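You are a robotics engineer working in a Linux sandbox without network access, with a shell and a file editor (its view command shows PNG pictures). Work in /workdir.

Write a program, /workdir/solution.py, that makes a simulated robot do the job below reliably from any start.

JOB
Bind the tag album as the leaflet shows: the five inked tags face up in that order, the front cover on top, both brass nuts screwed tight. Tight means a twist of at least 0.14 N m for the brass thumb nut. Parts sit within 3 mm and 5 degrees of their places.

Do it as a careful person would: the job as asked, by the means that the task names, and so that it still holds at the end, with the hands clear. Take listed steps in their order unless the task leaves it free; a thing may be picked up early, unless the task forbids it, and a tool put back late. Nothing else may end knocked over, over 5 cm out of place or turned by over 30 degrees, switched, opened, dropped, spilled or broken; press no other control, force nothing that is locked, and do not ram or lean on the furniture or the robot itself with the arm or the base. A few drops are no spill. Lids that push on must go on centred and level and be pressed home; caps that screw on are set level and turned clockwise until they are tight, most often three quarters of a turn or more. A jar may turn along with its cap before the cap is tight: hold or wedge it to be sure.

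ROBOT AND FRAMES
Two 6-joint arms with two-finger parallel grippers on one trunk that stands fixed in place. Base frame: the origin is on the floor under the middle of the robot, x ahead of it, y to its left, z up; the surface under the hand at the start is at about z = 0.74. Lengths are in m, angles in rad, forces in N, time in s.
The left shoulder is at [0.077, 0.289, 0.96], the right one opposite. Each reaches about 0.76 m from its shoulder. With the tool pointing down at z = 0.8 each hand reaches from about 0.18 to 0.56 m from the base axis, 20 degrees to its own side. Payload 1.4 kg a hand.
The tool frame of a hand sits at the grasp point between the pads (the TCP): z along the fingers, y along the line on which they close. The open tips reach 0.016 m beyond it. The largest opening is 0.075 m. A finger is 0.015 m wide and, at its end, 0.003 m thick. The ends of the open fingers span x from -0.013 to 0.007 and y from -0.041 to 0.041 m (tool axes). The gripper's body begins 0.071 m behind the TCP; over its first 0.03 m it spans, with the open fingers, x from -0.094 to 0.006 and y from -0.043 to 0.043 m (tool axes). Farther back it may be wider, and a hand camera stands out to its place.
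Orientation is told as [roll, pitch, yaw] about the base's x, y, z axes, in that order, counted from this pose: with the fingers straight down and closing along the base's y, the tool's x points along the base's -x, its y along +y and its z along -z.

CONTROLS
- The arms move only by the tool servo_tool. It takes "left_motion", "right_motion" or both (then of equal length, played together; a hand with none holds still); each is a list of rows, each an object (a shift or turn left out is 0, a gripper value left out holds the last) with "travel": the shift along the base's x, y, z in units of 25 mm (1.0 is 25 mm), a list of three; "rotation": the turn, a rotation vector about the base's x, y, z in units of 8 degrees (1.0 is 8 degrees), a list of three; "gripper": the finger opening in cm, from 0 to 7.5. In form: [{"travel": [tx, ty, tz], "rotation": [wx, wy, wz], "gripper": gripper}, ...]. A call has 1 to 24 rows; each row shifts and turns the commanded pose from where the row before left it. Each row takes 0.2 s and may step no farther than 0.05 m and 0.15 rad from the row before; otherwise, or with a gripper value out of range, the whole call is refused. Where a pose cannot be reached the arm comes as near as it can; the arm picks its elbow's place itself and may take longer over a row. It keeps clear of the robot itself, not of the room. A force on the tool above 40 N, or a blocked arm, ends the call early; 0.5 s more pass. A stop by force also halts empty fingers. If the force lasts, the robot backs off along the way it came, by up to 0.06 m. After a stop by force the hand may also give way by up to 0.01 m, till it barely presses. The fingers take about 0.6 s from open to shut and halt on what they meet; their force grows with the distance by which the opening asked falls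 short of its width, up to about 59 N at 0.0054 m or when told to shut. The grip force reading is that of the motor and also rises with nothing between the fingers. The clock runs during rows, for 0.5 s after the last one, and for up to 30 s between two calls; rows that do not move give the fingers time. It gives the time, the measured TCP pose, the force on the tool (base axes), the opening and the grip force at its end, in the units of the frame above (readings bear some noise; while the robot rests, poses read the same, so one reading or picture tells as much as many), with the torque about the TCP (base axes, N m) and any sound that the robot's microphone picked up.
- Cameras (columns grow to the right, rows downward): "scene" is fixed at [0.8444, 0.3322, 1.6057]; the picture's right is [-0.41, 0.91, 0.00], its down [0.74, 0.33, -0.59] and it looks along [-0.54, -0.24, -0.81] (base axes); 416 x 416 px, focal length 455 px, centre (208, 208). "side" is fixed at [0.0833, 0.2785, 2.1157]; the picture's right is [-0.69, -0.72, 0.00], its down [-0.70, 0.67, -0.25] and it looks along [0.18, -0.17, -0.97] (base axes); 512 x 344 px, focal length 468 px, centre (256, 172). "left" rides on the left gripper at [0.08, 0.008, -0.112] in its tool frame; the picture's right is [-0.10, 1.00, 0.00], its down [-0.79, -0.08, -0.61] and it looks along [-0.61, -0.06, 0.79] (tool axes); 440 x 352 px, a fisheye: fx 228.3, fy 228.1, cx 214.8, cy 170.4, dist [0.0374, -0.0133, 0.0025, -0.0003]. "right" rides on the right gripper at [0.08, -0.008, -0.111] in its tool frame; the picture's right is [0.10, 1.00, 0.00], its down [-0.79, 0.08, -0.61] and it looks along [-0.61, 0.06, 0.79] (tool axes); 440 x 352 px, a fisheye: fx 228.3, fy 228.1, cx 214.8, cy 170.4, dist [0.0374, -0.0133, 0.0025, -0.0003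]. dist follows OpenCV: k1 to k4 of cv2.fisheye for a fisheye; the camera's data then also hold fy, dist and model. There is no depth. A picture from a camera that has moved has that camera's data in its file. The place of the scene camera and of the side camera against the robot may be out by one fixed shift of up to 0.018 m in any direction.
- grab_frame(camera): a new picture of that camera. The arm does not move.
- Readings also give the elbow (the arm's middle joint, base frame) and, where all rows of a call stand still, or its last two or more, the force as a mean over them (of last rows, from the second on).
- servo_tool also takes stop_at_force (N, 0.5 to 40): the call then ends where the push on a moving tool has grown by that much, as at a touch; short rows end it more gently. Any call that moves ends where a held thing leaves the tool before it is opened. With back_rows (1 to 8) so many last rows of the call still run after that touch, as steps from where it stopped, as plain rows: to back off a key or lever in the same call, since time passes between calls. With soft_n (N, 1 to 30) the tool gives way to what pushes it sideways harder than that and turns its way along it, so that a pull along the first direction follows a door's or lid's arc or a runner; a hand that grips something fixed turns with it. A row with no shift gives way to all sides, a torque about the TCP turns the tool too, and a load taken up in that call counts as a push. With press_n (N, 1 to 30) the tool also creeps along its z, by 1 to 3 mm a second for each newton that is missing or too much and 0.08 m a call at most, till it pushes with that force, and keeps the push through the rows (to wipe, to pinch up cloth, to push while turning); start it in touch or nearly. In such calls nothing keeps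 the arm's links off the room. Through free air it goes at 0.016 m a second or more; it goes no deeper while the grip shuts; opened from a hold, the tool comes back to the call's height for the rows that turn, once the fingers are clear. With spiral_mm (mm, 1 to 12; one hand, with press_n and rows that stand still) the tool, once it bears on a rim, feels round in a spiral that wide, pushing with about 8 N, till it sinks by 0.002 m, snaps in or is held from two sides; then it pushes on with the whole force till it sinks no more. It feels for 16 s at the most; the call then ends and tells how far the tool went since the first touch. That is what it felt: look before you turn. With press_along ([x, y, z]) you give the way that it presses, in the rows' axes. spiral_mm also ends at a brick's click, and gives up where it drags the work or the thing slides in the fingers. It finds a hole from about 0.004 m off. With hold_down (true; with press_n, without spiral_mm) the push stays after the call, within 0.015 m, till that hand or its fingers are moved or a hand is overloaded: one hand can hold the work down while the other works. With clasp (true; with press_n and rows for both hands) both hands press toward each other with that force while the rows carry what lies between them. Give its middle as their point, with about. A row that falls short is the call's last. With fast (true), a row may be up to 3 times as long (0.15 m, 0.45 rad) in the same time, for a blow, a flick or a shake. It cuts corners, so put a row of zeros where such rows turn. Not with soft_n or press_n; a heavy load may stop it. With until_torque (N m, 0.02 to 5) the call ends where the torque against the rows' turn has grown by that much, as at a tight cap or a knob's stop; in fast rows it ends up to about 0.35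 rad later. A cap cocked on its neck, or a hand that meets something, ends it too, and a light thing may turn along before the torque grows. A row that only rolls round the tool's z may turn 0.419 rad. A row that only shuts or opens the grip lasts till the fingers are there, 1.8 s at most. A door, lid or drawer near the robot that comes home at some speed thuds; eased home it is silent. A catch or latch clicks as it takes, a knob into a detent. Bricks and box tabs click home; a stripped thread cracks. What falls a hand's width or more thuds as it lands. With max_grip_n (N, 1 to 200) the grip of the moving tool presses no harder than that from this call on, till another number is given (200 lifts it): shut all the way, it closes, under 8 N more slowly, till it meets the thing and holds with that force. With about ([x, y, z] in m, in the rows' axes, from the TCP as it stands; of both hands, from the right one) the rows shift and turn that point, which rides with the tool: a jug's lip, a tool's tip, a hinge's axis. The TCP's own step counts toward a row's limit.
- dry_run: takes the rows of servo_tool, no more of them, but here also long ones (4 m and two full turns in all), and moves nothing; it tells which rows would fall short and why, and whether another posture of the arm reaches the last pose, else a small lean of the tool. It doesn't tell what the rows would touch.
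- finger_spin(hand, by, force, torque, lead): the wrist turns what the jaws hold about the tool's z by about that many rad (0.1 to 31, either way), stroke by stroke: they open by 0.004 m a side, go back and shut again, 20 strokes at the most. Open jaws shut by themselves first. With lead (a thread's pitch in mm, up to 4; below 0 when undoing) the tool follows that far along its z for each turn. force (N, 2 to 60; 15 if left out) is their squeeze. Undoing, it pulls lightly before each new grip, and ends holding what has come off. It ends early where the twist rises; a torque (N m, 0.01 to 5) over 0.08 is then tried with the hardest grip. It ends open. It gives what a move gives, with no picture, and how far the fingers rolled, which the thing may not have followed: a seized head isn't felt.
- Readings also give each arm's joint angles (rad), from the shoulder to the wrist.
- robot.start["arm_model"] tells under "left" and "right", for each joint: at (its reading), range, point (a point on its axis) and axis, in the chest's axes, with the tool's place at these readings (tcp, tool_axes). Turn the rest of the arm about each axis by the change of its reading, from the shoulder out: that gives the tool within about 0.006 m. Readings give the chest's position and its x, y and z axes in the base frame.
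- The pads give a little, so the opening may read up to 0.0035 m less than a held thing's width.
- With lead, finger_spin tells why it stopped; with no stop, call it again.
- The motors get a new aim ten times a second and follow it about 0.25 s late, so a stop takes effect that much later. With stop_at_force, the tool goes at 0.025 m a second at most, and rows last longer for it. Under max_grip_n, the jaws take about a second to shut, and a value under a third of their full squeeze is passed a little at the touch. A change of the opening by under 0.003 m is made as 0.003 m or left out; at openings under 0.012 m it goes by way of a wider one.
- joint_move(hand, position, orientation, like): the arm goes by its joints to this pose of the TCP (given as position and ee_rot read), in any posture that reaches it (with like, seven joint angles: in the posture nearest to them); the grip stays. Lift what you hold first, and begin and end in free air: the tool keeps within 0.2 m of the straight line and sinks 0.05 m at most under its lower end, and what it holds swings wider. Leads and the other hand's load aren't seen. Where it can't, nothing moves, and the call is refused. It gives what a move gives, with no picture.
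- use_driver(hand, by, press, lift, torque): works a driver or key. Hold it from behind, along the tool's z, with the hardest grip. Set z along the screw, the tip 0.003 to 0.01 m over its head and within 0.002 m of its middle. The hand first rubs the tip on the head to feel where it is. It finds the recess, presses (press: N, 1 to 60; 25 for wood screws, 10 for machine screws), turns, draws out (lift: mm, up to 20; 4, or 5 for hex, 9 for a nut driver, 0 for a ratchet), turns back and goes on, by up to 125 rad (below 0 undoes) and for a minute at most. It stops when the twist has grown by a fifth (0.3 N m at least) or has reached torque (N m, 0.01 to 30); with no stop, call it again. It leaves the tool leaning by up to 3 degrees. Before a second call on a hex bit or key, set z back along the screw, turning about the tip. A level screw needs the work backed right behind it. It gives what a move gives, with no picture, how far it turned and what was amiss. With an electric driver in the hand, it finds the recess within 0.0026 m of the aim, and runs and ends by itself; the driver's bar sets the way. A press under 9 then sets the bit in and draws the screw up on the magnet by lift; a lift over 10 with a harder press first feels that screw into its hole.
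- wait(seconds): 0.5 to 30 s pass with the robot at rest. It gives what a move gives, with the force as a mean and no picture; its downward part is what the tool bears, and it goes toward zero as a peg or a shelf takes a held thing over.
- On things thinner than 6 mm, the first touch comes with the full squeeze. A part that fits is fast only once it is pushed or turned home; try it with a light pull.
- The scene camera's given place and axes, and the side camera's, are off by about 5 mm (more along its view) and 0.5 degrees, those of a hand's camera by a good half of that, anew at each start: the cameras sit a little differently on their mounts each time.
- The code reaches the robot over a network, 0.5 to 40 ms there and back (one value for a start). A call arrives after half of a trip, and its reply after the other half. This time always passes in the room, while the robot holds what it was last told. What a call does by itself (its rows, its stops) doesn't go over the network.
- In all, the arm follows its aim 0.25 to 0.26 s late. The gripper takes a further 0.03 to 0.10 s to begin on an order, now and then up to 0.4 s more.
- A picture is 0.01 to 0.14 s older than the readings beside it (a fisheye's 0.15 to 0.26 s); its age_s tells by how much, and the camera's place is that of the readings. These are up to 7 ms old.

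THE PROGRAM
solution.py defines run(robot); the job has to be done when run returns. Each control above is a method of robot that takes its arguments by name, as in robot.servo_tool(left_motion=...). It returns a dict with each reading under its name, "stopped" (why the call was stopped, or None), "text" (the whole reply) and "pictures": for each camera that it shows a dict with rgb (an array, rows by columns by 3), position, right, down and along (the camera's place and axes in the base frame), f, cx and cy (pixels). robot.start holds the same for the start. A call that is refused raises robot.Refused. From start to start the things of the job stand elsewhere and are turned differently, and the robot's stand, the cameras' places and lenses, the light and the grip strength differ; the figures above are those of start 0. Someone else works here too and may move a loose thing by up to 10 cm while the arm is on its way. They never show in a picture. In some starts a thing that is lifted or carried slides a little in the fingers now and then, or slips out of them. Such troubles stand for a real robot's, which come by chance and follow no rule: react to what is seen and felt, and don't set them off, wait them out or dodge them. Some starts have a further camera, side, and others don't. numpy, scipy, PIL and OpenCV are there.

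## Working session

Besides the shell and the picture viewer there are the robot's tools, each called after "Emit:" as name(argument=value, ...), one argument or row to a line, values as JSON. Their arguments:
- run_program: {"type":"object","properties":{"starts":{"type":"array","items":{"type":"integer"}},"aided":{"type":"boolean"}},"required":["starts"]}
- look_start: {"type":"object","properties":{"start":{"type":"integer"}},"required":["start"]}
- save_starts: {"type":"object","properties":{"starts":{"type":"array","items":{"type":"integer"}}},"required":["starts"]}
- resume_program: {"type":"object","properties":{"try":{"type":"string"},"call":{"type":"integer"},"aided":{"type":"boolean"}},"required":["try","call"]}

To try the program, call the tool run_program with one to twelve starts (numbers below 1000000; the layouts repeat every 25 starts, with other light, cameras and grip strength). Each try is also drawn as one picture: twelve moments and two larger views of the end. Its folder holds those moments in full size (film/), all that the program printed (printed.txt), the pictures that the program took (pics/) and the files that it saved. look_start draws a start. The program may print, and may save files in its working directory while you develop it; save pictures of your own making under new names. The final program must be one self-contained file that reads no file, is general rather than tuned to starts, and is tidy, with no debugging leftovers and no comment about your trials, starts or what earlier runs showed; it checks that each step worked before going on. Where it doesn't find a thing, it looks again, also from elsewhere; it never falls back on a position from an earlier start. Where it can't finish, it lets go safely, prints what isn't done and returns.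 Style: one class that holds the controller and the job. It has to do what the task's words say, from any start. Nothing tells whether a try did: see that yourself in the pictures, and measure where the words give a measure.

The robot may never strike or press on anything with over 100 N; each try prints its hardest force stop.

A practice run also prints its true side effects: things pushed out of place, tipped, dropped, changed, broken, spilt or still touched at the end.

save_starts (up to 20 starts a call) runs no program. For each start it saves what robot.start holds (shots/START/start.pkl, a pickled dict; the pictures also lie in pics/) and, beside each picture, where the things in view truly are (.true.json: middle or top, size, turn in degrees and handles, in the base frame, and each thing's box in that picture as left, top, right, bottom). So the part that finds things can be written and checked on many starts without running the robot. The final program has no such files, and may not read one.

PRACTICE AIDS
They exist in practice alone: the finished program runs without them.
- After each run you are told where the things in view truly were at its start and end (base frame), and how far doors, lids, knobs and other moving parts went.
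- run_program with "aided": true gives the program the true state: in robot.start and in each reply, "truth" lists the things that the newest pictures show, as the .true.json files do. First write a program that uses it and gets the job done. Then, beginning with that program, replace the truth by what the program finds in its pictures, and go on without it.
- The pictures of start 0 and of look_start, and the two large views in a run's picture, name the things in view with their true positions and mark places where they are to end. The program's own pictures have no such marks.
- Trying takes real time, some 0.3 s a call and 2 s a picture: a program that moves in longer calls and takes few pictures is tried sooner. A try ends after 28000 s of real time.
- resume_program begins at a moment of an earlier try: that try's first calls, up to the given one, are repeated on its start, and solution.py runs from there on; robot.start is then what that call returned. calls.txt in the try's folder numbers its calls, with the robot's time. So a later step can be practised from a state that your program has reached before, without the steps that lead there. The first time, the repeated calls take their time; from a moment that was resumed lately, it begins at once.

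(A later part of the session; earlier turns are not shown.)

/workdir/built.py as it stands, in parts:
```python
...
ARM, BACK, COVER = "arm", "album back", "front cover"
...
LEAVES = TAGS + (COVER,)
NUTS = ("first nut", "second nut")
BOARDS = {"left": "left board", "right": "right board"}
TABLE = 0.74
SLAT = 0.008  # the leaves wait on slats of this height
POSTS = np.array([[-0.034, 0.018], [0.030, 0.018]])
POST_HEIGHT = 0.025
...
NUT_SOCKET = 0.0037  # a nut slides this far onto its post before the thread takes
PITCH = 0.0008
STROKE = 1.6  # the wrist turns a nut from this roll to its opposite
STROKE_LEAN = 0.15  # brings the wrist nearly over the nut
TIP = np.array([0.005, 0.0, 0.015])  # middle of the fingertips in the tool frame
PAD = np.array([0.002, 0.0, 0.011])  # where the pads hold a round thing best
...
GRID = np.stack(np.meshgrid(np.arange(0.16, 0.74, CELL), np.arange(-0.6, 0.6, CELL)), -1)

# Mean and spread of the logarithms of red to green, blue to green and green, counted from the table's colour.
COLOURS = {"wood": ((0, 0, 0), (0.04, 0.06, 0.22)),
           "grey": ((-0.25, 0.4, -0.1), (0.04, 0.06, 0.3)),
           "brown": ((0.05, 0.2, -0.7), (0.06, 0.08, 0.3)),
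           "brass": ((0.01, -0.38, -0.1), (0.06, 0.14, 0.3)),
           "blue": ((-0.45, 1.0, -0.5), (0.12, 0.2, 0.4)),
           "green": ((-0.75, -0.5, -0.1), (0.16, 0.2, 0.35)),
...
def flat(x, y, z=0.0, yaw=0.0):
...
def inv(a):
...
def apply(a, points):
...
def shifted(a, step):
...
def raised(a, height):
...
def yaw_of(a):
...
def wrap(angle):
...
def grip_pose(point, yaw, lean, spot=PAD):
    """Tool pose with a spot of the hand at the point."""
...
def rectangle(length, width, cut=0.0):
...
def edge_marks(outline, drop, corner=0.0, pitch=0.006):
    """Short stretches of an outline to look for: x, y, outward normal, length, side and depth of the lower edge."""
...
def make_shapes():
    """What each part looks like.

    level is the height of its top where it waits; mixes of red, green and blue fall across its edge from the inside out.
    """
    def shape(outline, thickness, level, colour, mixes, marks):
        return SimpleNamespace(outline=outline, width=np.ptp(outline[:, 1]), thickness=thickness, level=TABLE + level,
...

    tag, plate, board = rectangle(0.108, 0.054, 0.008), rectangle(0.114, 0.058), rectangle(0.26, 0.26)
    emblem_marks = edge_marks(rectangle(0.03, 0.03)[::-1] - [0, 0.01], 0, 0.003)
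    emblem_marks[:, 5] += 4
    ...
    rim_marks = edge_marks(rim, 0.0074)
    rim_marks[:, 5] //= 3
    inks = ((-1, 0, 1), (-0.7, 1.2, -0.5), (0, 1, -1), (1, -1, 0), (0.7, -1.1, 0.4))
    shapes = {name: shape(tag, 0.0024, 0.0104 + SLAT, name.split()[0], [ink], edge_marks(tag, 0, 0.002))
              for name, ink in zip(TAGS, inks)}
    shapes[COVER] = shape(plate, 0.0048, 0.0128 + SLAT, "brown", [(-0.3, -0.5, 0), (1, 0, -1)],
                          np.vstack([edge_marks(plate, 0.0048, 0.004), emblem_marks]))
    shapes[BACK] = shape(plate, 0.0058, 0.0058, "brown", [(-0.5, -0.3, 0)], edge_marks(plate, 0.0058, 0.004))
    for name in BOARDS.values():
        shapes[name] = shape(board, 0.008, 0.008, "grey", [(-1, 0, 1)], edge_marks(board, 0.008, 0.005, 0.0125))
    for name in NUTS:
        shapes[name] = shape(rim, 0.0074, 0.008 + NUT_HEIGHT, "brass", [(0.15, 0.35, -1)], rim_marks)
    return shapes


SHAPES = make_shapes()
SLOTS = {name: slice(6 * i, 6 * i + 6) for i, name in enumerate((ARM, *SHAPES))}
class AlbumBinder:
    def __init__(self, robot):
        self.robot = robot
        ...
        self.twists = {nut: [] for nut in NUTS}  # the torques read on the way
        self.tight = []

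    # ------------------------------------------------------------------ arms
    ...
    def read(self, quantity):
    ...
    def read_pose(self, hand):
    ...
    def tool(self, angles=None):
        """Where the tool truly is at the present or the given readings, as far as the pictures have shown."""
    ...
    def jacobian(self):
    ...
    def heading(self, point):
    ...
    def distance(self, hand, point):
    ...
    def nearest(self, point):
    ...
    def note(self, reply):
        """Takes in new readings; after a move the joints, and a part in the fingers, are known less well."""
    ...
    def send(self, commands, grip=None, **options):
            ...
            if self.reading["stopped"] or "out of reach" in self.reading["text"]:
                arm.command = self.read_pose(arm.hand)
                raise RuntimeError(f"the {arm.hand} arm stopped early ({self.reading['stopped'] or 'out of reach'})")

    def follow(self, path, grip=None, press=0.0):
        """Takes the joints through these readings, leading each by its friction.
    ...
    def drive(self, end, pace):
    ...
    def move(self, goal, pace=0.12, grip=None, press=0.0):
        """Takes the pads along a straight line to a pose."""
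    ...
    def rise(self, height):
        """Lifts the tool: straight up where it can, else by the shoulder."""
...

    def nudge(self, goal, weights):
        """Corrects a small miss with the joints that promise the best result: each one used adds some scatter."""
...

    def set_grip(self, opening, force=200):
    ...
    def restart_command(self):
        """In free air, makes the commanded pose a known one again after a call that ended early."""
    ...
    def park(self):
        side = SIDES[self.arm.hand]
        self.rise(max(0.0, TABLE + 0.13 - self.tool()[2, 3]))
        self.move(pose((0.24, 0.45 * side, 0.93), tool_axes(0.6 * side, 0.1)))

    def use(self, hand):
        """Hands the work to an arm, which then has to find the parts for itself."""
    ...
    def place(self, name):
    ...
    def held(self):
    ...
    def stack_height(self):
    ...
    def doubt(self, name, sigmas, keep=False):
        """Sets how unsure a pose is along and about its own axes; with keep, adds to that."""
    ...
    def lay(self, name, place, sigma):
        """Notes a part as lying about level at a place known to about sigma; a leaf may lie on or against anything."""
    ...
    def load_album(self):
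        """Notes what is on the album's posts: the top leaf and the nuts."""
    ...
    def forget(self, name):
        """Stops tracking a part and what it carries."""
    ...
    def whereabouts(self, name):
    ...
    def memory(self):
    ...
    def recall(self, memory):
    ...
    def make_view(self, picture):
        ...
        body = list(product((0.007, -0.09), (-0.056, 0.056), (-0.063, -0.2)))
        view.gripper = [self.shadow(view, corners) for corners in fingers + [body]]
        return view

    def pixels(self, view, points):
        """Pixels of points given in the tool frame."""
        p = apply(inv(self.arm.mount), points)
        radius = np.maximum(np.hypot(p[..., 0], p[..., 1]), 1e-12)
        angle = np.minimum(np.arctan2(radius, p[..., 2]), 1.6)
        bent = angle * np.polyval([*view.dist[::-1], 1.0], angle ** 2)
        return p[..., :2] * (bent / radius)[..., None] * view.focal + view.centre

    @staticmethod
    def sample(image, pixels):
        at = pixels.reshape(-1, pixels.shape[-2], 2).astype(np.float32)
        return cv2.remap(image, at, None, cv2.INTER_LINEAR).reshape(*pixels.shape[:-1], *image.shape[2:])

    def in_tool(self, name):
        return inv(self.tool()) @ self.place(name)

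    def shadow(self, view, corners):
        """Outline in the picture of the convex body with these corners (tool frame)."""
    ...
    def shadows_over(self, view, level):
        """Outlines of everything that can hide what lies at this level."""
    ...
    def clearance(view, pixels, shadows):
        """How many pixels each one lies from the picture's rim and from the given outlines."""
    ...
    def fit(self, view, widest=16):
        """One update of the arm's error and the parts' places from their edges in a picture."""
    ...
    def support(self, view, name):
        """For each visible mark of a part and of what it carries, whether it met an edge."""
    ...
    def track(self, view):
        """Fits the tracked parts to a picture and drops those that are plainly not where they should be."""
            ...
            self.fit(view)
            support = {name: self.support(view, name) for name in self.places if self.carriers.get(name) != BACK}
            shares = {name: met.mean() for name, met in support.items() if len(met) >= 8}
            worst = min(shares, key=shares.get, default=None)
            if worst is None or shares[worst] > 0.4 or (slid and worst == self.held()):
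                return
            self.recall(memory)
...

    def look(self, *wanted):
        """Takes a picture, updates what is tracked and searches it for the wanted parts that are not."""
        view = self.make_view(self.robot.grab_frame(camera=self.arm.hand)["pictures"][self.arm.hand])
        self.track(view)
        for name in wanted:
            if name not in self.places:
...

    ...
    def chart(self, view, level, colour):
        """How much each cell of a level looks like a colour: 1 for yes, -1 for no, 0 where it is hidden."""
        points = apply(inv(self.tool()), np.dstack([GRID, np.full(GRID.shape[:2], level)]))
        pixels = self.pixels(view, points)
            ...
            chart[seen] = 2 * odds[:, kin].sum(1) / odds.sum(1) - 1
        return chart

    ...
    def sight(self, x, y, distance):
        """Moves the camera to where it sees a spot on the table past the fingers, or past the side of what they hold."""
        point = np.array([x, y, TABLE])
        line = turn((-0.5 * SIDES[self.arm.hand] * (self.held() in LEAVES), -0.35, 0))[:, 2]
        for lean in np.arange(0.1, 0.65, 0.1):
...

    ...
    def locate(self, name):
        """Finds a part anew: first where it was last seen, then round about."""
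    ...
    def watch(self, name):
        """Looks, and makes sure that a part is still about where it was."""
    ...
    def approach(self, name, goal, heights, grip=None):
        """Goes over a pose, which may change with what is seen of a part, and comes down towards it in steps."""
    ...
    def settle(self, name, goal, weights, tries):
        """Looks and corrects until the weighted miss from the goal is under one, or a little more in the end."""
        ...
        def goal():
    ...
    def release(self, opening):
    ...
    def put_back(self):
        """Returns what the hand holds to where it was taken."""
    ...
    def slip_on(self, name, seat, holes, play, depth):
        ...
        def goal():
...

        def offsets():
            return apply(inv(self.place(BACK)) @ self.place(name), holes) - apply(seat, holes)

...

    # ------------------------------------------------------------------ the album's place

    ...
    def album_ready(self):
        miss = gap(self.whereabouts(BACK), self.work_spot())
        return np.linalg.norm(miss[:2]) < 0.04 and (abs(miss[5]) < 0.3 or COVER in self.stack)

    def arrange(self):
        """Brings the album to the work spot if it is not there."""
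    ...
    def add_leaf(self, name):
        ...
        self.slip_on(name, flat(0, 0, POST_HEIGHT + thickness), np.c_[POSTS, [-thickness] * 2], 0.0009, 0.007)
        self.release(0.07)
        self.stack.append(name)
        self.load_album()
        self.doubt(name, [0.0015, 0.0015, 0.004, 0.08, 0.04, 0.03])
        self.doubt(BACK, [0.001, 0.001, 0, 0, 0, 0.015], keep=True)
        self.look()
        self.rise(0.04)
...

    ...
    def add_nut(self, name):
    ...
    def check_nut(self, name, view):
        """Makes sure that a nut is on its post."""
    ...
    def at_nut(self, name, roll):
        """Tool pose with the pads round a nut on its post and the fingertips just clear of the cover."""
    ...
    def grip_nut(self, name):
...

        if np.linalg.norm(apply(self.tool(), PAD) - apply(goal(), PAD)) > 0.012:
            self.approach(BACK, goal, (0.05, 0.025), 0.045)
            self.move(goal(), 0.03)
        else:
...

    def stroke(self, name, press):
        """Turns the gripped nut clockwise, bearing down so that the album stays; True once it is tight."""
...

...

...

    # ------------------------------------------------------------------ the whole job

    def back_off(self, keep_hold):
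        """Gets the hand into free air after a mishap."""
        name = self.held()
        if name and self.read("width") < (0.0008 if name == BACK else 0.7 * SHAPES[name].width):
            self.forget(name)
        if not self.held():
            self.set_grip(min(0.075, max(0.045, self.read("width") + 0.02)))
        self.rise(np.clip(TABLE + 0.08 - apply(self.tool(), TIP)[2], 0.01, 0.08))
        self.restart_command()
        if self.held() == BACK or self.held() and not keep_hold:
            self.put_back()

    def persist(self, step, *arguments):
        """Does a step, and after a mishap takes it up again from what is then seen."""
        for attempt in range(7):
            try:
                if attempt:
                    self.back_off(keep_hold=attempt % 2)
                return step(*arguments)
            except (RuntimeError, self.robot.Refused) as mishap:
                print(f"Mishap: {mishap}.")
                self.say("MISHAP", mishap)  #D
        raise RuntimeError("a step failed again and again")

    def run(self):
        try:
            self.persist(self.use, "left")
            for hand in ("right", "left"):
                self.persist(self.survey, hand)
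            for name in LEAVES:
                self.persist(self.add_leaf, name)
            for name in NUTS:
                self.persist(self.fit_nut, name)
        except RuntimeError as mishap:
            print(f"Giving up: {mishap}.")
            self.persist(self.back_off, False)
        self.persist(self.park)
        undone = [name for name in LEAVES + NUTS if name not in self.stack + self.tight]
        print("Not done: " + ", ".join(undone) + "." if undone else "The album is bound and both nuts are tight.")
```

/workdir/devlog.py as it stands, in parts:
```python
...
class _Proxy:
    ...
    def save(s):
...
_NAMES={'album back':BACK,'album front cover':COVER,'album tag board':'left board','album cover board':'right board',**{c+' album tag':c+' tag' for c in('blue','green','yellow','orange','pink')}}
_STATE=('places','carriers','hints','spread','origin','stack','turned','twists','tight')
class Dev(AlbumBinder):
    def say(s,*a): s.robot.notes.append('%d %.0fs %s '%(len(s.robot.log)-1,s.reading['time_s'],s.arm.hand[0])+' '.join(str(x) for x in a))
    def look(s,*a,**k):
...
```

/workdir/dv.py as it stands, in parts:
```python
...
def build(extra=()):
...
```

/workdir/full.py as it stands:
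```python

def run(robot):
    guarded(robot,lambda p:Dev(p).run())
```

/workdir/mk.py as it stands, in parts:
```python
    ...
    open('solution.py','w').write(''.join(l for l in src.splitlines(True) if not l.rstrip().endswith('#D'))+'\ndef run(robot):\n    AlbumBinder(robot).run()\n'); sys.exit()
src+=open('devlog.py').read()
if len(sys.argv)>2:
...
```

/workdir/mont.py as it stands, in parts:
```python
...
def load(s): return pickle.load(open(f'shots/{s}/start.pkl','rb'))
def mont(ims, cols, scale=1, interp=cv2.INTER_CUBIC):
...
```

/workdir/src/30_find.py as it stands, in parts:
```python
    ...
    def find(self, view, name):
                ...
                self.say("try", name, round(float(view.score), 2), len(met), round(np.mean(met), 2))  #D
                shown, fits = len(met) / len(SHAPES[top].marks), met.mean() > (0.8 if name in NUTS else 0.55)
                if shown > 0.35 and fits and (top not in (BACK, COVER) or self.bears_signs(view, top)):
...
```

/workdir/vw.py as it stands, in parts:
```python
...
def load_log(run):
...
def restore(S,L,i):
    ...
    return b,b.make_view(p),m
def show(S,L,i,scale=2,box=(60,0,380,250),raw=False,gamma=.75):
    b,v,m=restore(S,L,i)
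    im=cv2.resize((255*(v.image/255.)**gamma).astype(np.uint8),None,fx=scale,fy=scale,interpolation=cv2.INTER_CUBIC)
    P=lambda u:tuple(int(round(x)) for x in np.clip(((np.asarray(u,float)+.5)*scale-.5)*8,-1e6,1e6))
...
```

```bash
cd /workdir && cat d3.py d4.py; grep -h "seated" runs/023_start*/notes.txt | cut -c1-120; grep -v "settle\| try \|signs" runs/023_start13/notes.txt | cut -c1-130 | head -70
```

```text
"""fresh detection in every frame, scored against the truth"""
from d1 import *; import collections
R=[]
for s in map(int,sys.argv[2:]):
    T=ALL[s]
    for b,v,i in frames(s) or []:
        b.said=[]
        # truth seen through this frame's aligned pose
        b.forget_all(); b.hints={}; off0=b.arm.offset
        for n in (*S.BOARDS.values(),S.BACK,*S.LEAVES,*S.NUTS):
            b.forget_all(); b.hints={}; b.arm.offset=np.zeros(6); b.said=[]; v.support={}; t=time.time(); b.find(v,n); t=time.time()-t
            found=n in b.places; Ts=[T[k] for k in S.NUTS] if n in S.NUTS else [T[n]]
            if n==S.NUTS[1]: continue
            px=[b.pixels(v,S.apply(S.inv(b.tool())@x,np.c_[S.SHAPES[n].marks[:,:2],np.zeros(len(S.SHAPES[n].marks))])) for x in Ts]
            vis=max((b.clearance(v,p,v.gripper)>3).mean()*(np.linalg.norm((S.inv(b.tool())@x)[:3,3])<.3) for p,x in zip(px,Ts))
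            err=yaw=None
            if found:
                P=b.place(n); err=min(np.linalg.norm(P[:2,3]-x[:2,3]) for x in Ts); yaw=S.wrap(S.yaw_of(P)-S.yaw_of(Ts[0]))
                if 'board' in n: yaw=S.wrap(4*yaw)/4
                if 'nut' in n: yaw=0
            R.append((s,i,n,vis,found,err,yaw,[tuple(round(float(x),2) for x in a[(2 if a[0]=='try' else 1):]) for a in b.said],t))
pickle.dump(R,open(sys.argv[1],'wb'))
import pickle,numpy as np
R=pickle.load(open('r1.pkl','rb'))+pickle.load(open('r2.pkl','rb'))
for n in dict.fromkeys(r[2] for r in R):
    X=[r for r in R if r[2]==n]; V=[r for r in X if r[3]>(.9 if 'board' not in n else .6)]
    bad=[r for r in X if r[4] and (r[5]>.07 or abs(r[6])>.2)]
    good=[r for r in X if r[4] and r not in bad]
    G=np.array([[x for x in r[7] if len(x)==3][-1] for r in good])
    print(n,'visible',len(V),'missed',sum(not r[4] for r in V),'good',len(good),'bad',len(bad),'score',np.percentile(G[:,0],[5,50]),'supp',np.percentile(G[:,2],[1,5]).round(2),'t %.2f'%np.mean([r[8] for r in X]))
    for r in bad[:6]: print('    BAD',r[:2],round(r[5],3),round(r[6],2),r[7])
    for r in [r for r in V if not r[4]][:5]: print('    miss',r[:2],r[7])
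91 152s l seated blue tag 0.98 [-1.8  0.4  2.   0.8  6.8 -2.3]
205 263s l seated green tag 1.0 [ 0.6  0.5 -0.6  0.3 -4.8  0.4]
261 322s l seated yellow tag 0.96 [-1.   2.3  0.4 -5.8 -2.2 -2.3]
297 361s l seated orange tag 1.0 [-1.1  0.8  0.3  1.9 -1.4  1.3]
331 408s r seated pink tag 0.96 [ 0.  -0.4  0.5  5.   1.3 -2.4]
105 169s l seated blue tag 0.96 [-1.7  0.3  2.  -3.5 11.7 -0.6]
206 297s l seated green tag 1.0 [-1.1  1.   0.3  8.2  4.1  0.2]
392 516s l seated yellow tag 0.98 [-1.6  1.1  1.   5.   5.8  0.7]
670 832s l seated orange tag 1.0 [-0.3  0.1  0.7  1.5  4.6 -3.1]
886 1112s r seated pink tag 0.98 [-1.1 -0.5  0.4  7.3 -0.5 -2.7]
64 101s l seated blue tag 0.98 [-1.6  0.3  1.6  0.9  7.2 -0.7]
114 151s l seated green tag 1.0 [ 0.2  0.1 -1.1  5.2  1.5  8.1]
101 158s l seated blue tag 0.98 [-1.6  0.4  1.5  2.1  8.3  0.3]
137 196s l seated green tag 0.98 [-0.4  0.3 -0.6  8.7  5.   2.6]
171 231s l seated yellow tag 0.98 [-0.7  1.1  0.2  1.1  3.8  1.9]
205 268s l seated orange tag 1.0 [-0.9  0.8  0.6 -1.7  5.2 -0.1]
241 314s r seated pink tag 0.98 [-1.1 -0.7  0.3  1.8  1.8  0.6]
271 346s r seated front cover 0.88 [ -0.4  -0.6  -0.7 -12.3  -0.3  -2.5]
0 0s r == use left
2 6s l == survey right
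16 35s r == survey left
22 49s l lost orange tag 0.38 29
30 62s l == add_leaf blue tag
34 73s r shift 1 0.15 0.8999999999999997 [0. 0.]
41 83s r grip album back 0.0031 57.3
63 124s l leaf grip 0 0.35 0.0064
72 136s l grip blue tag 0.0536 7.5
85 149s l lower 0 [ 1.7 -2.5  6.6  1.7 -2.8  6.7] 13.7
87 152s l lower 1 [-0.1  0.1 -0.1 -0.1  0.1 -0.5] 6.9
89 154s l lower 2 [-0.3  0.7 -2.1 -0.3  0.6 -2. ] 5.0
91 156s l lower 3 [ -0.6   3.1  -9.4  -0.6   3.2 -10.2] -2.4
97 162s l lower 0 [ 1.2 -1.2  2.9  1.2 -1.5  3.2] 10.2
99 164s l lower 1 [-0.5  0.7 -5.5 -0.5  0.7 -6. ] 1.5
101 165s l lower 2 [-0.6  0.6 -6.9 -0.6  0.7 -7.6] 0.1
105 169s l seated blue tag 0.96 [-1.7  0.3  2.  -3.5 11.7 -0.6]
105 169s l == add_leaf green tag
107 173s l lost left board 0.38 39
107 173s l leaf grip 0 0.35 0.0044
116 185s l grip green tag 0.0536 7.3
121 189s l lost album back 0.35 23
121 189s l MISHAP the album back is not where it was
135 207s l lower 0 [ 1.  -2.5  5.8  1.  -2.3  6.3] 13.3
137 209s l lower 1 [-0.9  0.2 -1.5 -0.9  0.5 -1.4] 5.6
139 211s l lower 2 [-0.7  0.3 -2.9 -0.7  0.5 -1.6] 5.4
141 213s l lower 3 [-0.6  0.1 -3.1 -0.6  0.3 -1.8] 5.2
143 215s l lower 4 [ -1.2   4.6 -14.1  -1.2   5.3 -13.5] -6.5
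147 219s l lower 0 [ 1.5 -1.9  4.4  1.5 -1.9  5.1] 12.1
149 221s l lower 1 [-0.7  0.8 -3.6 -0.8  1.  -2.4] 4.6
151 223s l lower 2 [ -0.6   4.6 -11.3  -0.6   4.7 -10.2] -3.2
157 229s l lower 0 [ 1.3 -1.7  4.6  1.3 -2.5  5.2] 12.2
159 231s l lower 1 [ 0.5 -0.7  0.9  0.4 -1.4  3.7] 10.7
161 233s l lower 2 [ 0.5 -0.6 -0.9  0.3 -1.5  4.1] 10.2
163 236s l lower 3 [ 0.5 -0.7 -1.   0.3 -1.7  4.3] 10.1
165 238s l lost green tag 0.39 33
165 238s l lower 4 [-2.1  4.7 -5.1 -2.1  4.3 -4.1] -7.5
167 242s l MISHAP the green tag does not go onto the posts
176 261s l lost album back 0.19 27
176 261s l leaf grip 0 0.35 0.0064
183 271s l grip green tag 0.0536 7.0
196 287s l lower 0 [ 1.4 -1.8  4.7  1.4 -1.8  5. ] 12.0
198 290s l lower 1 [-0.8  1.1 -1.6 -0.8  1.  -2. ] 5.4
200 292s l lower 2 [-0.4  1.4 -2.8 -0.4  1.2 -2.8] 4.2
202 294s l lower 3 [-0.7  2.6 -8.9 -0.7  2.6 -9.6] -1.9
206 297s l seated green tag 1.0 [-1.1  1.   0.3  8.2  4.1  0.2]
206 297s l == add_leaf yellow tag
208 301s l leaf grip 0 0.35 0.0064
217 313s l grip yellow tag 0.0536 6.9
228 324s l lower 0 [ 1.5 -1.7  4.7  1.5 -1.8  5.1] 12.1
230 326s l lower 1 [-0.3  0.7 -1.5 -0.3  0.5 -1.7] 5.5
232 328s l lower 2 [-0.9  3.6 -8.1 -0.9  3.3 -9.6] -1.1
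248 343s l lower 0 [ 1.  -1.7  5.   1.  -1.1  5.6] 12.6
250 345s l lower 1 [-1.   1.  -1.5 -1.   1.5 -1.5] 5.5
252 347s l lower 2 [-0.7  1.1 -2.2 -0.7  1.5 -2. ] 5.0
254 349s l lower 3 [ -0.1   5.2 -11.9  -0.1   5.2 -12.5] -4.9
262 357s l lower 0 [ 0.9 -1.7  4.3  0.9 -1.3  4.6] 11.6
264 359s l lower 1 [-0.7  0.8 -1.8 -0.7  1.2 -2. ] 5.2
266 361s l lower 2 [-0.3  4.5 -9.2 -0.3  4.7 -9.9] -2.2
268 363s l MISHAP the yellow tag does not go onto the posts
278 374s l lower 0 [ 1.4 -2.   4.8  1.4 -1.6  5.1] 12.1
280 376s l lower 1 [-0.5  0.9 -2.  -0.5  1.3 -2.4] 5.0
282 378s l lower 2 [-0.9  2.9 -6.1 -0.9  3.4 -7.1] 0.9
284 380s l lower 3 [ 0.1  4.5 -8.8  0.1  4.7 -9.9] -1.8
290 385s l lower 0 [ 1.3 -2.   4.8  1.3 -2.7  5.4] 12.4
292 388s l lower 1 [-0.5  0.6 -0.9 -0.5 -0.1 -0.8] 6.2
294 390s l lower 2 [-0.6  0.6 -1.8 -0.7 -0.  -0.7] 6.3
296 392s l lower 3 [-0.6  0.7 -1.9 -0.6  0.1 -0.8] 6.2
298 394s l lower 4 [ -0.6   5.3 -15.8  -0.6   5.  -14. ] -7.0
304 400s l lower 0 [ 1.5 -2.2  5.8  1.5 -2.   6.1] 13.1
```

```bash
cd /workdir && python vw.py 023_start13 107,121,157,159,161,165 -s 1.3 -c 3 -v
```

```text
107 {'album back': (np.float64(0.62), 13), 'blue tag': (np.float64(0.27), 11), 'green tag': (np.float64(0.98), 48)}
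121 {'green tag': (np.float64(0.97), 35)}
157 {'green tag': (np.float64(0.94), 34), 'album back': (np.float64(1.0), 8), 'blue tag': (np.float64(1.0), 12)}
159 {'green tag': (np.float64(0.94), 34), 'album back': (np.float64(1.0), 8), 'blue tag': (np.float64(1.0), 10)}
161 {'green tag': (np.float64(0.97), 34), 'album back': (np.float64(1.0), 8), 'blue tag': (np.float64(1.0), 10)}
165 {'green tag': (np.float64(0.97), 31), 'album back': (np.float64(1.0), 8), 'blue tag': (np.float64(0.4), 15)}
```

View /workdir/v/a.png

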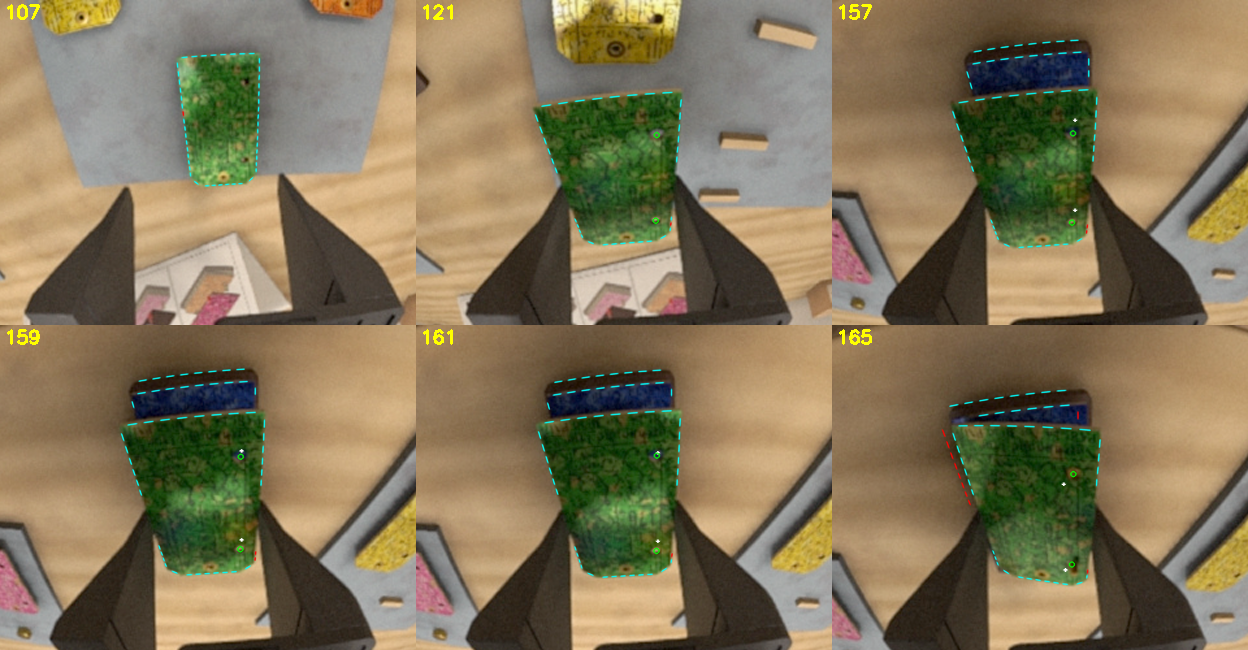

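```bash
cd /workdir && cp -r src src_v2 && python - <<'EOF'
import re
def sub(f,a,b,n=1):
    s=open(f).read(); assert s.count(a)>=1,(f,a); open(f,'w').write(s.replace(a,b) if n==0 else s.replace(a,b,n))
H,M,S,F,J=['src/%s.py'%n for n in('00_head','10_move','20_see','30_find','40_job')]
# colours relative to the table
sub(H,'''# Mean and spread of the logarithms''','''WOOD = np.array([168.0, 128.0, 82.0])  # the table's usual colour; pictures are scaled so that it turns mid-grey
# Mean and spread of the logarithms''')
sub(H,'''    emblem_marks = edge_marks(rectangle(0.03, 0.03)[::-1] - [0, 0.01], 0, 0.003)''','''    emblem_marks = edge_marks(rectangle(0.0306, 0.0306)[::-1] - [0, 0.01], -0.0006, 0.003)''')
sub(H,'''    inks = ((-1, 0, 1), (-0.7, 1.2, -0.5), (0, 1, -1), (1, -1, 0), (0.7, -1.1, 0.4))
    shapes = {name: shape(tag, 0.0024, 0.0104 + SLAT, name.split()[0], [ink], edge_marks(tag, 0, 0.002))''','''    inks = ((-0.7, 0, 0.7), (-0.7, 1.2, -0.5), (0.3, 0.7, -1), (1.1, -0.8, -0.3), (0.8, -1.2, 0.4))
    shapes = {name: shape(tag, 0.0024, 0.0104 + SLAT, name.split()[0], [ink], edge_marks(tag, 0, 0.002))''')
sub(H,'''[(-0.3, -0.5, 0), (1, 0, -1)]''','''[(-0.4, -0.5, 0), (1, 0, -1)]''')
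sub(H,'''[(-0.5, -0.3, 0)]''','''[(-0.6, -0.3, 0)]''')
sub(H,'''"grey", [(-1, 0, 1)]''','''"grey", [(-0.8, 0, 0.8)]''')
sub(H,'''[(0.15, 0.35, -1)]''','''[(0.25, 0.55, -0.8)]''')
sub(S,'''        view.gripper = [self.shadow(view, corners) for corners in fingers + [body]]
        return view
''','''        view.gripper = [self.shadow(view, corners) for corners in fingers + [body]]
        if len(self.arm.woods) < 8:
            pixels, seen = self.cells(view, TABLE)
            rgb = self.sample(view.image, pixels)[seen & (GRID[..., 0] > 0.35)] + 1
            wood = (np.abs(np.log(rgb[:, ::2] / rgb[:, 1:2] * WOOD[1] / WOOD[::2])) < 0.2).all(1)
            if wood.sum() > 3000:
                self.arm.woods.append(np.median(rgb[wood], axis=0))
        view.image *= 128 / np.median(self.arm.woods or [WOOD], axis=0)
        return view

    def cells(self, view, level):
        """Pixels of the grid's cells at a level, and which of them are in sight."""
        points = apply(inv(self.tool()), np.dstack([GRID, np.full(GRID.shape[:2], level)]))
        pixels = self.pixels(view, points)
        seen = (np.linalg.norm(points, axis=2) < 0.42) & (self.clearance(view, pixels, []) > 2)
        seen[seen] = self.clearance(view, pixels[seen], self.shadows_over(view, level + 0.02)) > 1
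        return pixels, seen
''')
s=open(F).read()
a=s.index('        points = apply(inv(self.tool()), np.dstack'); b=s.index('        return chart')
s=s[:a]+'''        pixels, seen = self.cells(view, level)
        logs = np.log(self.sample(cv2.GaussianBlur(view.image, (0, 0), 0.9), pixels)[seen] / 128 + 0.04)
        features = logs[:, [0, 2, 1]] - logs[:, 1:2] * [1, 1, 0]
        means, spreads = np.array(list(COLOURS.values()), np.float32).transpose(1, 0, 2)
        odds = (1 + np.square((features[:, None] - means) / spreads).sum(2) / 6) ** -4.5 / spreads.prod(1)
        kin = [name == colour or {name, colour} == {"brass", "yellow"} for name in COLOURS]
        chart = np.zeros(GRID.shape[:2], np.float32)
        chart[seen] = 2 * odds[:, kin].sum(1) / odds.sum(1) - 1
'''+s[b:]
open(F,'w').write(s)
EOF
cat >> vw.py <<'EOF'
EOF
python - <<'EOF'
s=open('/workdir/vw.py').read()
s=s.replace("def show(S","""def replay(S,L,i):
    j=max(k for k in range(i) if L[k][0]=='grab_frame' and isinstance(L[k][3],dict))
    b,v,m=restore(S,L,j)
    for k in range(j+1,i):
        if 'left_position' in L[k][2]: b.note(L[k][2])
    p=dict(L[i][2]['pictures'][b.arm.hand])
    if 'jpg' in p: p['rgb']=cv2.imdecode(p['jpg'],1)
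    return b,b.make_view(p)
def overlay(S,b,v,scale=2,box=(0,0,440,300),label=''):
    im=cv2.resize((255*(np.clip(v.image*np.median(b.arm.woods,axis=0)/128,0,255)/255.)**.75).astype(np.uint8),None,fx=scale,fy=scale,interpolation=cv2.INTER_CUBIC)
    P=lambda u:tuple(int(round(x)) for x in np.clip(((np.asarray(u,float)+.5)*scale-.5)*8,-1e6,1e6))
    for n,m in v.edges.items():
        for s,g in zip(m.strip,m.met): cv2.line(im,P(s[1]),P(s[-2]),(0,255,255) if g else (255,0,0),1,cv2.LINE_AA,3)
    x0,y0,x1,y1=[int(t*scale) for t in box]; im=im[y0:y1,x0:x1].copy(); cv2.putText(im,str(label),(4,18),0,.6,(255,255,0),2); return im
def show(S""")
s=s.replace("im=cv2.resize((255*(v.image/255.)**gamma)","im=cv2.resize((255*(np.clip(v.image*np.median(b.arm.woods,axis=0)/128,0,255)/255.)**gamma)")
open('/workdir/vw.py','w').write(s)
EOF
cat d1.py | head -40
```

```text
"""offline survey replay on the detector dataset"""
from dv import *; import time
S=build(); ALL=pickle.load(open('layouts.pkl','rb'))
class B(S.AlbumBinder):
    def say(s,*a): s.said.append(a)
def frames(s):
    g=glob.glob(f'runs/02[12]_start{s}/log.pkl')
    if not g: return
    L=pickle.load(open(g[0],'rb')); b=B(types.SimpleNamespace(start=L[0][2])); b.said=[]
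    for i,(n,k,r,_) in enumerate(L):
        if n=='servo_tool':
            h=[x for x in S.SIDES if x+'_motion' in k][0]
            if h!=b.arm.hand: b.forget_all(); b.arm=b.arms[h]
            b.note(r)
        elif n=='grab_frame': yield b,b.make_view(r['pictures'][k['camera']]),i
if __name__=='__main__':
    for s in map(int,sys.argv[1:]):
        for b,v,i in frames(s):
            t=time.time(); b.said=[]; b.track(v)
            for n in (*S.BOARDS.values(),S.BACK,*S.LEAVES,*S.NUTS):
                if n not in b.places: b.find(v,n)
            print(s,b.arm.hand,i,'%.1fs'%(time.time()-t),[tuple(a[1:]) if a[0]=='try' else a for a in b.said])
```

```bash
cd /workdir && python -c "import dv; dv.build()" && (python d3.py r1.pkl 0 1 2 3 4 5 6 7 8 9 10 11 > /dev/null 2>d3a.err &) ; cd /workdir && cat > t2.py <<'EOF'
from vw import *
S=build(); L=load_log(sys.argv[1]); ims=[]
for i in map(int,sys.argv[2].split(',')):
    b,v=replay(S,L,i); o0=b.arm.offset.copy(); sd=np.sqrt(np.diag(b.spread)[:6])
    mem=b.memory(); sp=b.spread; b.spread=sp*1e-9; b.fit(v); ims.append(overlay(S,b,v,1.4,label='%d prior'%i)); b.recall(mem)
    b.track(v); ims.append(overlay(S,b,v,1.4,label=i))
    print(i,'sd',sd*1000,'step',(b.arm.offset-o0)*1000,{k:(round(float(m.met.mean()),2),len(m.met)) for k,m in v.edges.items()})
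save('v/a.png',mont(ims,2))
EOF
python t2.py 023_start13 107,121
```

```text
   lost album back 0.32 22
107 sd [21.02 16.34 26.19 20.01 14.23 27.76] step [ 19.12  -1.21 -22.61   5.92  -1.56  32.98] {'left board': (0.9, 40)}
   lost album back 0.35 23
121 sd [12.81 14.29 17.72 17.59 15.8  16.52] step [0. 0. 0. 0. 0. 0.] {'green tag': (1.0, 35)}
```

View /workdir/v/a.png

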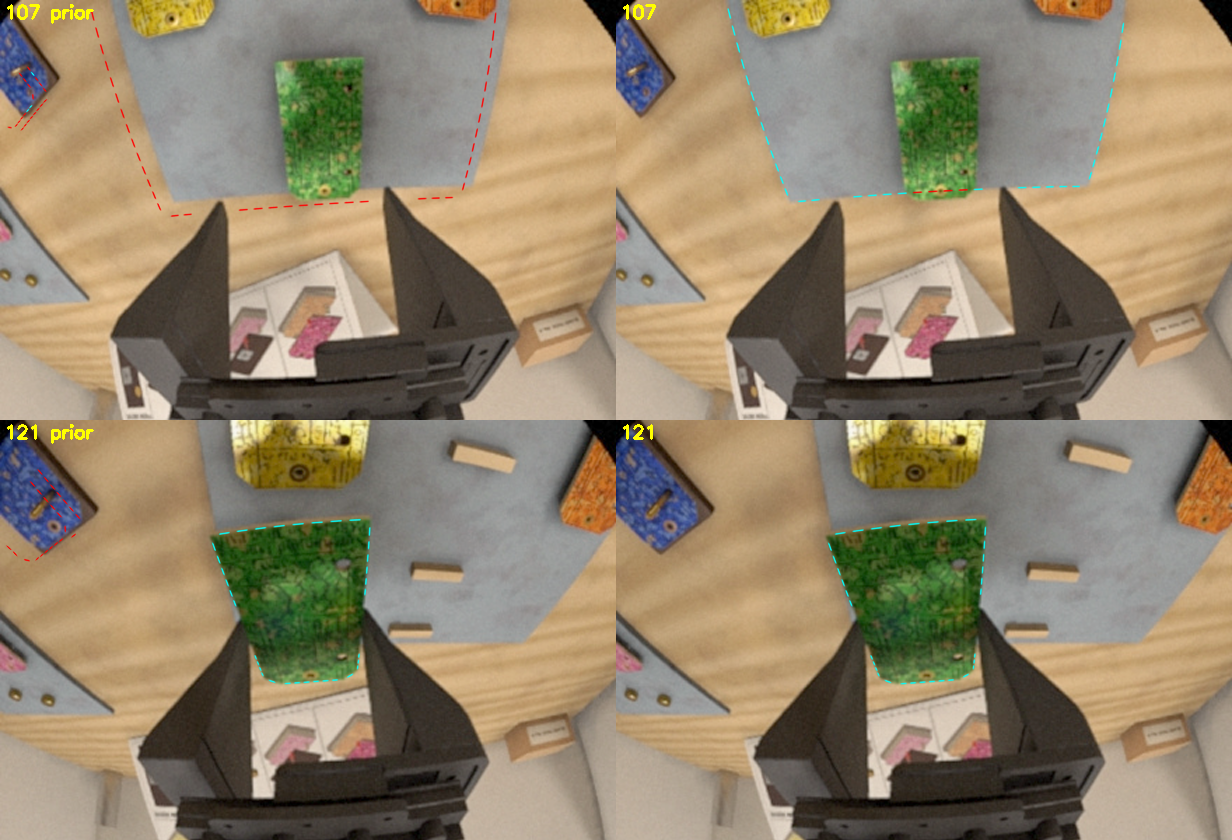

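```bash
cd /workdir && grep -h " ! " runs/023_start*/notes.txt | head -5; python - <<'EOF'
def sub(f,a,b):
    s=open(f).read(); assert s.count(a)==1,(f,a,s.count(a)); open(f,'w').write(s.replace(a,b))
def block(f,a,b,new):
    s=open(f).read(); i=s.index(a); j=s.index(b,i); open(f,'w').write(s[:i]+new+s[j:])
H,M,S,F,J=['src/%s.py'%n for n in('00_head','10_move','20_see','30_find','40_job')]
sub(H,'''        self.tight = []
''','''        self.felt = {nut: 0 for nut in NUTS}  # in how many grips it has been felt tight
        self.press = 14.0  # how hard the hand bears down on a nut, so that the album does not turn with it
''')
sub(M,'''                arm.command = self.read_pose(arm.hand)
                raise''','''                arm.command = self.read_pose(arm.hand)
                if self.held() and "left the tool" in self.reading["text"]:
                    self.forget(self.held())
                raise''')
sub(M,'''    def nudge(self''','''    def get_clear(self):
        """Lifts the fingertips above everything on the table."""
        height = TABLE + 0.07 - apply(self.tool(), TIP)[2]
        if height > 0.01:
            self.rise(height)

    def nudge(self''')
sub(M,'''        self.rise(max(0.0, TABLE + 0.13 - self.tool()[2, 3]))
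''','''        self.get_clear()
''')
sub(S,'''            support = {name: self.support(view, name) for name in self.places if self.carriers.get(name) != BACK}
            shares = {name: met.mean() for name, met in support.items() if len(met) >= 8}
''','''            support = {name: self.support(view, name) for name in self.places if self.carriers.get(name) != BACK}
            shares = {name: met.mean() for name, met in support.items() if len(met) >= 8}
            if BACK in shares and BACK in view.edges:
                shares[BACK] = max(shares[BACK], view.edges[BACK].met.sum() / max(len(view.edges[BACK].met), 10))
''')
sub(S,'''    def look(self, *wanted):
        """Takes a picture, updates what is tracked and searches it for the wanted parts that are not."""
        view = self.make_view(self.robot.grab_frame(camera=self.arm.hand)["pictures"][self.arm.hand])
        self.track(view)
''','''    def look(self, *wanted, trusting=False):
        """Takes a picture, updates what is tracked and searches it for the wanted parts that are not.

        With trusting, nothing is dropped for want of edges.
        """
        view = self.make_view(self.robot.grab_frame(camera=self.arm.hand)["pictures"][self.arm.hand])
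        (self.fit if trusting else self.track)(view)
''')
sub(F,'''        point = np.array([x, y, TABLE])
''','''        self.get_clear()
        point = np.array([x, y, TABLE])
''')
block(J,'        def offsets():','    # ------------------------------------------------------------------ the album','''        def height():
            return (apply(inv(self.place(BACK)) @ self.place(name), holes) - apply(seat, holes))[:, 2].max()

        self.doubt(BACK, [0.002, 0.002, 0, 0, 0, 0.02], keep=True)
        self.approach(BACK, goal, (0.04, 0.016))
        shoulder = self.jacobian()[:, 1] / self.jacobian()[2, 1]
        rows = [*np.eye(6)[3:] / [[0.05], [0.05], [0.2]]]
        for hole in apply(self.place(BACK) @ seat, holes):
            motion = np.c_[np.eye(3), np.cross(np.eye(3), hole - goal()[:3, 3]).T]
            slope = motion @ shoulder
            rows += [*(motion[:2] - np.outer(slope[:2] / slope[2], motion[2])) / play, motion[2] / 0.005]
        self.move(shifted(goal(), shoulder * 0.005), 0.03)
        self.settle(BACK, lambda: shifted(goal(), shoulder * 0.005), np.array(rows), 20)
        lag, in_hand = self.arm.lag.copy(), apply(self.places[name], holes)
        for attempt in range(7):
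            slide = np.linalg.norm(apply(self.places[name], holes) - in_hand, axis=1).max()
            self.say("lower", attempt, ((apply(inv(self.place(BACK)) @ self.place(name), holes) - apply(seat, holes)) * 1000).ravel(), round(slide * 1000, 1))  #D
            if height() < -0.75 * depth or slide > 0.003 and height() > -0.001:
                break
            step = min(depth + height(), 0.009) + 0.0015 * max(attempt - 1, 0)
            self.drive(self.arm.angles - np.eye(6)[1] * step / self.jacobian()[2, 1], 0.01)
            self.arm.lag = lag.copy()
            self.doubt(name, [0.0005, 0.0003, 0.0005, 0.02, 0.02, 0.005], keep=True)
            self.doubt(BACK, [0.001, 0.001, 0, 0, 0, 0.015], keep=True)
            self.look(trusting=True)
        if height() > -0.55 * depth:
            self.move(raised(goal(), 0.016), 0.03)
            self.forget(BACK)
            raise RuntimeError(f"the {name} does not go onto the posts")

''')
sub(J,'''        return np.linalg.norm(miss[:2]) < 0.04 and (abs(miss[5]) < 0.3 or COVER in self.stack)''','''        return np.linalg.norm(miss[:2] + [0.01, 0]) < 0.04 and (abs(miss[5]) < 0.3 or COVER in self.stack)''')
sub(J,'''        self.release(0.07)
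        self.stack.append(name)
        self.load_album()
        self.doubt(name, [0.0015, 0.0015, 0.004, 0.08, 0.04, 0.03])
        self.doubt(BACK, [0.001, 0.001, 0, 0, 0, 0.015], keep=True)
''','''        self.lay(BACK, flat(*self.place(name)[:2, 3], SHAPES[BACK].level, yaw_of(self.place(name))), 0.002)
        self.release(0.07)
        self.stack.append(name)
        self.load_album()
        self.doubt(name, [0.0015, 0.0015, 0.004, 0.08, 0.04, 0.03])
''')
sub(J,'''        if np.linalg.norm(apply(self.tool(), PAD) - apply(goal(), PAD)) > 0.012:
''','''        if np.linalg.norm(apply(self.tool(), PAD) - apply(goal(), PAD)) > 0.012:
            self.get_clear()
''')
block(J,'    def stroke(self','    # ------------------------------------------------------------------ the whole job','''    def stroke(self, name):
        """Turns the gripped nut clockwise, bearing down so that the album stays; True once it is tight."""
        twists, first = self.twists[name], len(self.twists[name])
        centre, start, album = apply(self.at_nut(name, 0), PAD), self.turned[name], yaw_of(self.place(BACK))
        seat = 2 * np.pi * (POST_HEIGHT - NUT_SOCKET - self.stack_height()) / PITCH
        x, y = POSTS[NUTS.index(name)]
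        roll, along = STROKE, 0.0
        while roll > 0.1 - STROKE and along < 0.25:
            extra = np.array(twists[-3:]) - np.median(twists) if len(twists) > 3 else np.zeros(1)
            rising, near = extra.mean() > 0.045 or extra[-1] > 0.09, self.turned[name] > seat - 4
            roll -= min(0.2 if rising else 0.5 if near else 1.6, roll + STROKE)
            self.move(grip_pose(centre, self.heading(centre) + roll, STROKE_LEAN), press=self.press)
            lever = self.tool()[:3, 3] - apply(self.tool(), PAD)
            twists.append(self.read("moment")[2] + np.cross(lever, self.read("wrist_force"))[2])
            self.turned[name] = start + STROKE - roll - along
            if self.read("width") < 0.0172:
                raise RuntimeError(f"the {name} slipped in the fingers")
            self.doubt(BACK, [0.002, 0.002, 0, 0, 0, 0], keep=True)
            self.spread[SLOTS[BACK], SLOTS[BACK]] += 0.1 ** 2 * np.outer(*[[y, -x, 0, 0, 0, 1]] * 2)
            self.look(BACK)
            if BACK not in self.places:
                raise RuntimeError(f"the album turned with the {name}")
            along = wrap(album - yaw_of(self.place(BACK)))
            self.turned[name] = start + STROKE - roll - along
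            self.say("turn", round(self.turned[name], 2), round(twists[-1], 3), round(np.median(twists), 3), "along", round(along, 2), self.read("wrist_force"), self.read("width"))  #D
            if len(twists) >= first + 3 and np.mean(twists[-3:]) > np.median(twists) + 0.13:
                return True
        if along >= 0.25:
            self.press = min(self.press + 2, 20)
        return False

    def screw(self, name):
        """Gives a nut one stroke, having first put it on its post if it is not there."""
        if name not in self.turned:
            self.add_nut(name)
        self.arrange()
        post = apply(self.whereabouts(BACK), [*POSTS[NUTS.index(name)], 0])
        if self.distance(self.arm.hand, post) > 0.475:
            self.use(self.nearest(post))
        if BACK not in self.places:
            self.locate(BACK)
        self.grip_nut(name)
        self.felt[name] += self.stroke(name)
        self.follow(np.array([self.arm.angles]))
        self.set_grip(0.045)
        self.doubt(BACK, [0.002, 0.002, 0, 0, 0, 0.04], keep=True)
        self.load_album()
        self.check_nut(name, self.watch(BACK))

''')
block(J,'    def back_off(self','        except RuntimeError as mishap:\n            print(f"Giving','''    def back_off(self, keep_hold):
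        """Gets the hand into free air after a mishap."""
        name = self.held()
        if name and self.read("width") < (0.0008 if name == BACK else 0.7 * SHAPES[name].width):
            self.forget(name)
        if not self.held():
            self.set_grip(min(0.075, max(0.045, self.read("width") + 0.02)))
        self.get_clear()
        self.restart_command()
        if self.held() == BACK or self.held() and not keep_hold:
            self.put_back()

    def persist(self, step, *arguments):
        """Does a step, and after a mishap takes it up again from what is then seen."""
        for attempt in range(10):
            try:
                if attempt:
                    self.back_off(keep_hold=attempt % 4)
                return step(*arguments)
            except (RuntimeError, self.robot.Refused) as mishap:
                print(f"Mishap: {mishap}.")
                self.say("MISHAP", mishap)  #D
        raise RuntimeError("a step failed again and again")

    def run(self):
        try:
            self.persist(self.use, "left")
            for hand in ("right", "left"):
                self.persist(self.survey, hand)
            for name in LEAVES:
                self.persist(self.add_leaf, name)
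            for name, _ in product(NUTS, range(30)):
                if self.felt[name] < 2:
                    self.persist(self.screw, name)
''')
sub(J,'''        undone = [name for name in LEAVES + NUTS if name not in self.stack + self.tight]''','''        undone = [name for name in LEAVES if name not in self.stack] + [name for name in NUTS if self.felt[name] < 2]''')
sub('devlog.py',"'twists','tight')","'twists','felt','press')")
EOF
sleep 200; cat d3a.err; ls -la r1.pkl
```

```text
145 ! servo_tool stopped in row 6 (left hand): the held thing left the tool; the commanded pose is now the measured one []
146 ! servo_tool stopped in row 4 (left hand): the held thing left the tool; the commanded pose is now the measured one []
164 ! servo_tool stopped in row 3 (right hand): the held thing left the tool; the commanded pose is now the measured one []
-rw-r--r-- 1 agent agent 112920 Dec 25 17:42 r1.pkl
```

```bash
cd /workdir && (timeout 560 python d3.py r2.pkl 12 13 14 15 16 17 18 19 20 21 23 24 > /dev/null 2>d3b.err); cat d3a.err d3b.err; ls -la r1.pkl r2.pkl; pgrep -fa d3.py
```

```text
-rw-r--r-- 1 agent agent 108764 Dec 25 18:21 r1.pkl
-rw-r--r-- 1 agent agent 102761 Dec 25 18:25 r2.pkl
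```

```bash
cd /workdir && python d4.py | cut -c1-200; python mk.py full.py
```

```text
left board visible 68 missed 2 good 113 bad 0 score [0.33 0.4 ] supp [0.69 0.81] t 0.39
    miss (13, 20) []
    miss (14, 11) []
right board visible 61 missed 3 good 129 bad 0 score [0.34 0.42] supp [0.59 0.7 ] t 0.39
    miss (14, 24) []
    miss (19, 16) [(0.46, 60.0, 0.55)]
    miss (20, 16) []
album back visible 105 missed 1 good 178 bad 1 score [0.5485 0.72  ] supp [0.86 0.94] t 0.44
    BAD (16, 16) 0.368 -1.33 [(0.51, 52.0, 0.56), (0.25, 0.04)]
    miss (16, 20) []
blue tag visible 35 missed 1 good 82 bad 0 score [0.53 0.69] supp [0.74 0.81] t 0.27
    miss (17, 3) []
green tag visible 60 missed 0 good 132 bad 0 score [0.5455 0.76  ] supp [0.78 0.86] t 0.32
yellow tag visible 56 missed 1 good 115 bad 0 score [0.52 0.73] supp [0.73 0.75] t 0.33
    miss (21, 3) []
orange tag visible 21 missed 1 good 46 bad 0 score [0.5425 0.66  ] supp [0.76 0.9 ] t 0.24
    miss (7, 13) []
pink tag visible 63 missed 2 good 121 bad 0 score [0.52 0.7 ] supp [0.83 0.9 ] t 0.34
    miss (21, 18) []
    miss (21, 20) []
front cover visible 41 missed 0 good 69 bad 0 score [0.53 0.68] supp [0.72 0.76] t 0.46Traceback (most recent call last):
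  File "/workdir/d4.py", line 8, in <module>
    print(n,'visible',len(V),'missed',sum(not r[4] for r in V),'good',len(good),'bad',len(bad),'score',np.percentile(G[:,0],[5,50]),'supp',np.percentile(G[:,2],[1,5]).round(2),'t %.2f'%np.mean([r[8] for r in X]))
                                                                                                                     ~^^^^^
IndexError: too many indices for array: array is 1-dimensional, but 2 were indexed
```

```bash
cd /workdir && python - <<'EOF'
s=open('src/30_find.py').read()
s=s.replace("met.mean() > (0.8 if name in NUTS else 0.55)","met.mean() > (0.8 if name in NUTS else 0.55 if name in BOARDS.values() else 0.64)")
open('src/30_find.py','w').write(s)
s=open('d3.py').read()
s=s.replace("for n in (*S.BOARDS.values(),S.BACK,*S.LEAVES,*S.NUTS):","for n in ([S.NUTS[0]] if 'nut' in sys.argv[1] else (*S.BOARDS.values(),S.BACK,*S.LEAVES,*S.NUTS)):").replace("b.hints={}; b.arm.offset","b.hints={k:T[k] for k in S.BOARDS.values()} if n in S.NUTS else {}; b.arm.offset")
open('d3.py','w').write(s)
s=open('d4.py').read()
s=s.replace("R=pickle.load(open('r1.pkl','rb'))+pickle.load(open('r2.pkl','rb'))","import sys; R=sum((pickle.load(open(f,'rb')) for f in sys.argv[1:]),[])")
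open('d4.py','w').write(s)
EOF
python -c "import dv; dv.build()"; (python d3.py nut1.pkl 0 1 2 3 4 5 6 7 8 9 10 11 >/dev/null &  sleep 2; python d3.py nut2.pkl 12 13 14 15 16 17 18 19 20 21 23 24 >/dev/null; wait); python d4.py nut1.pkl nut2.pkl | cut -c1-200; python mk.py full.py
```

```text
first nut visible 135 missed 7 good 162 bad 0 score [0.65 0.77] supp [0.92 0.96] t 0.27
    miss (1, 9) []
    miss (5, 28) []
    miss (10, 24) []
    miss (11, 28) []
    miss (12, 26) []
```

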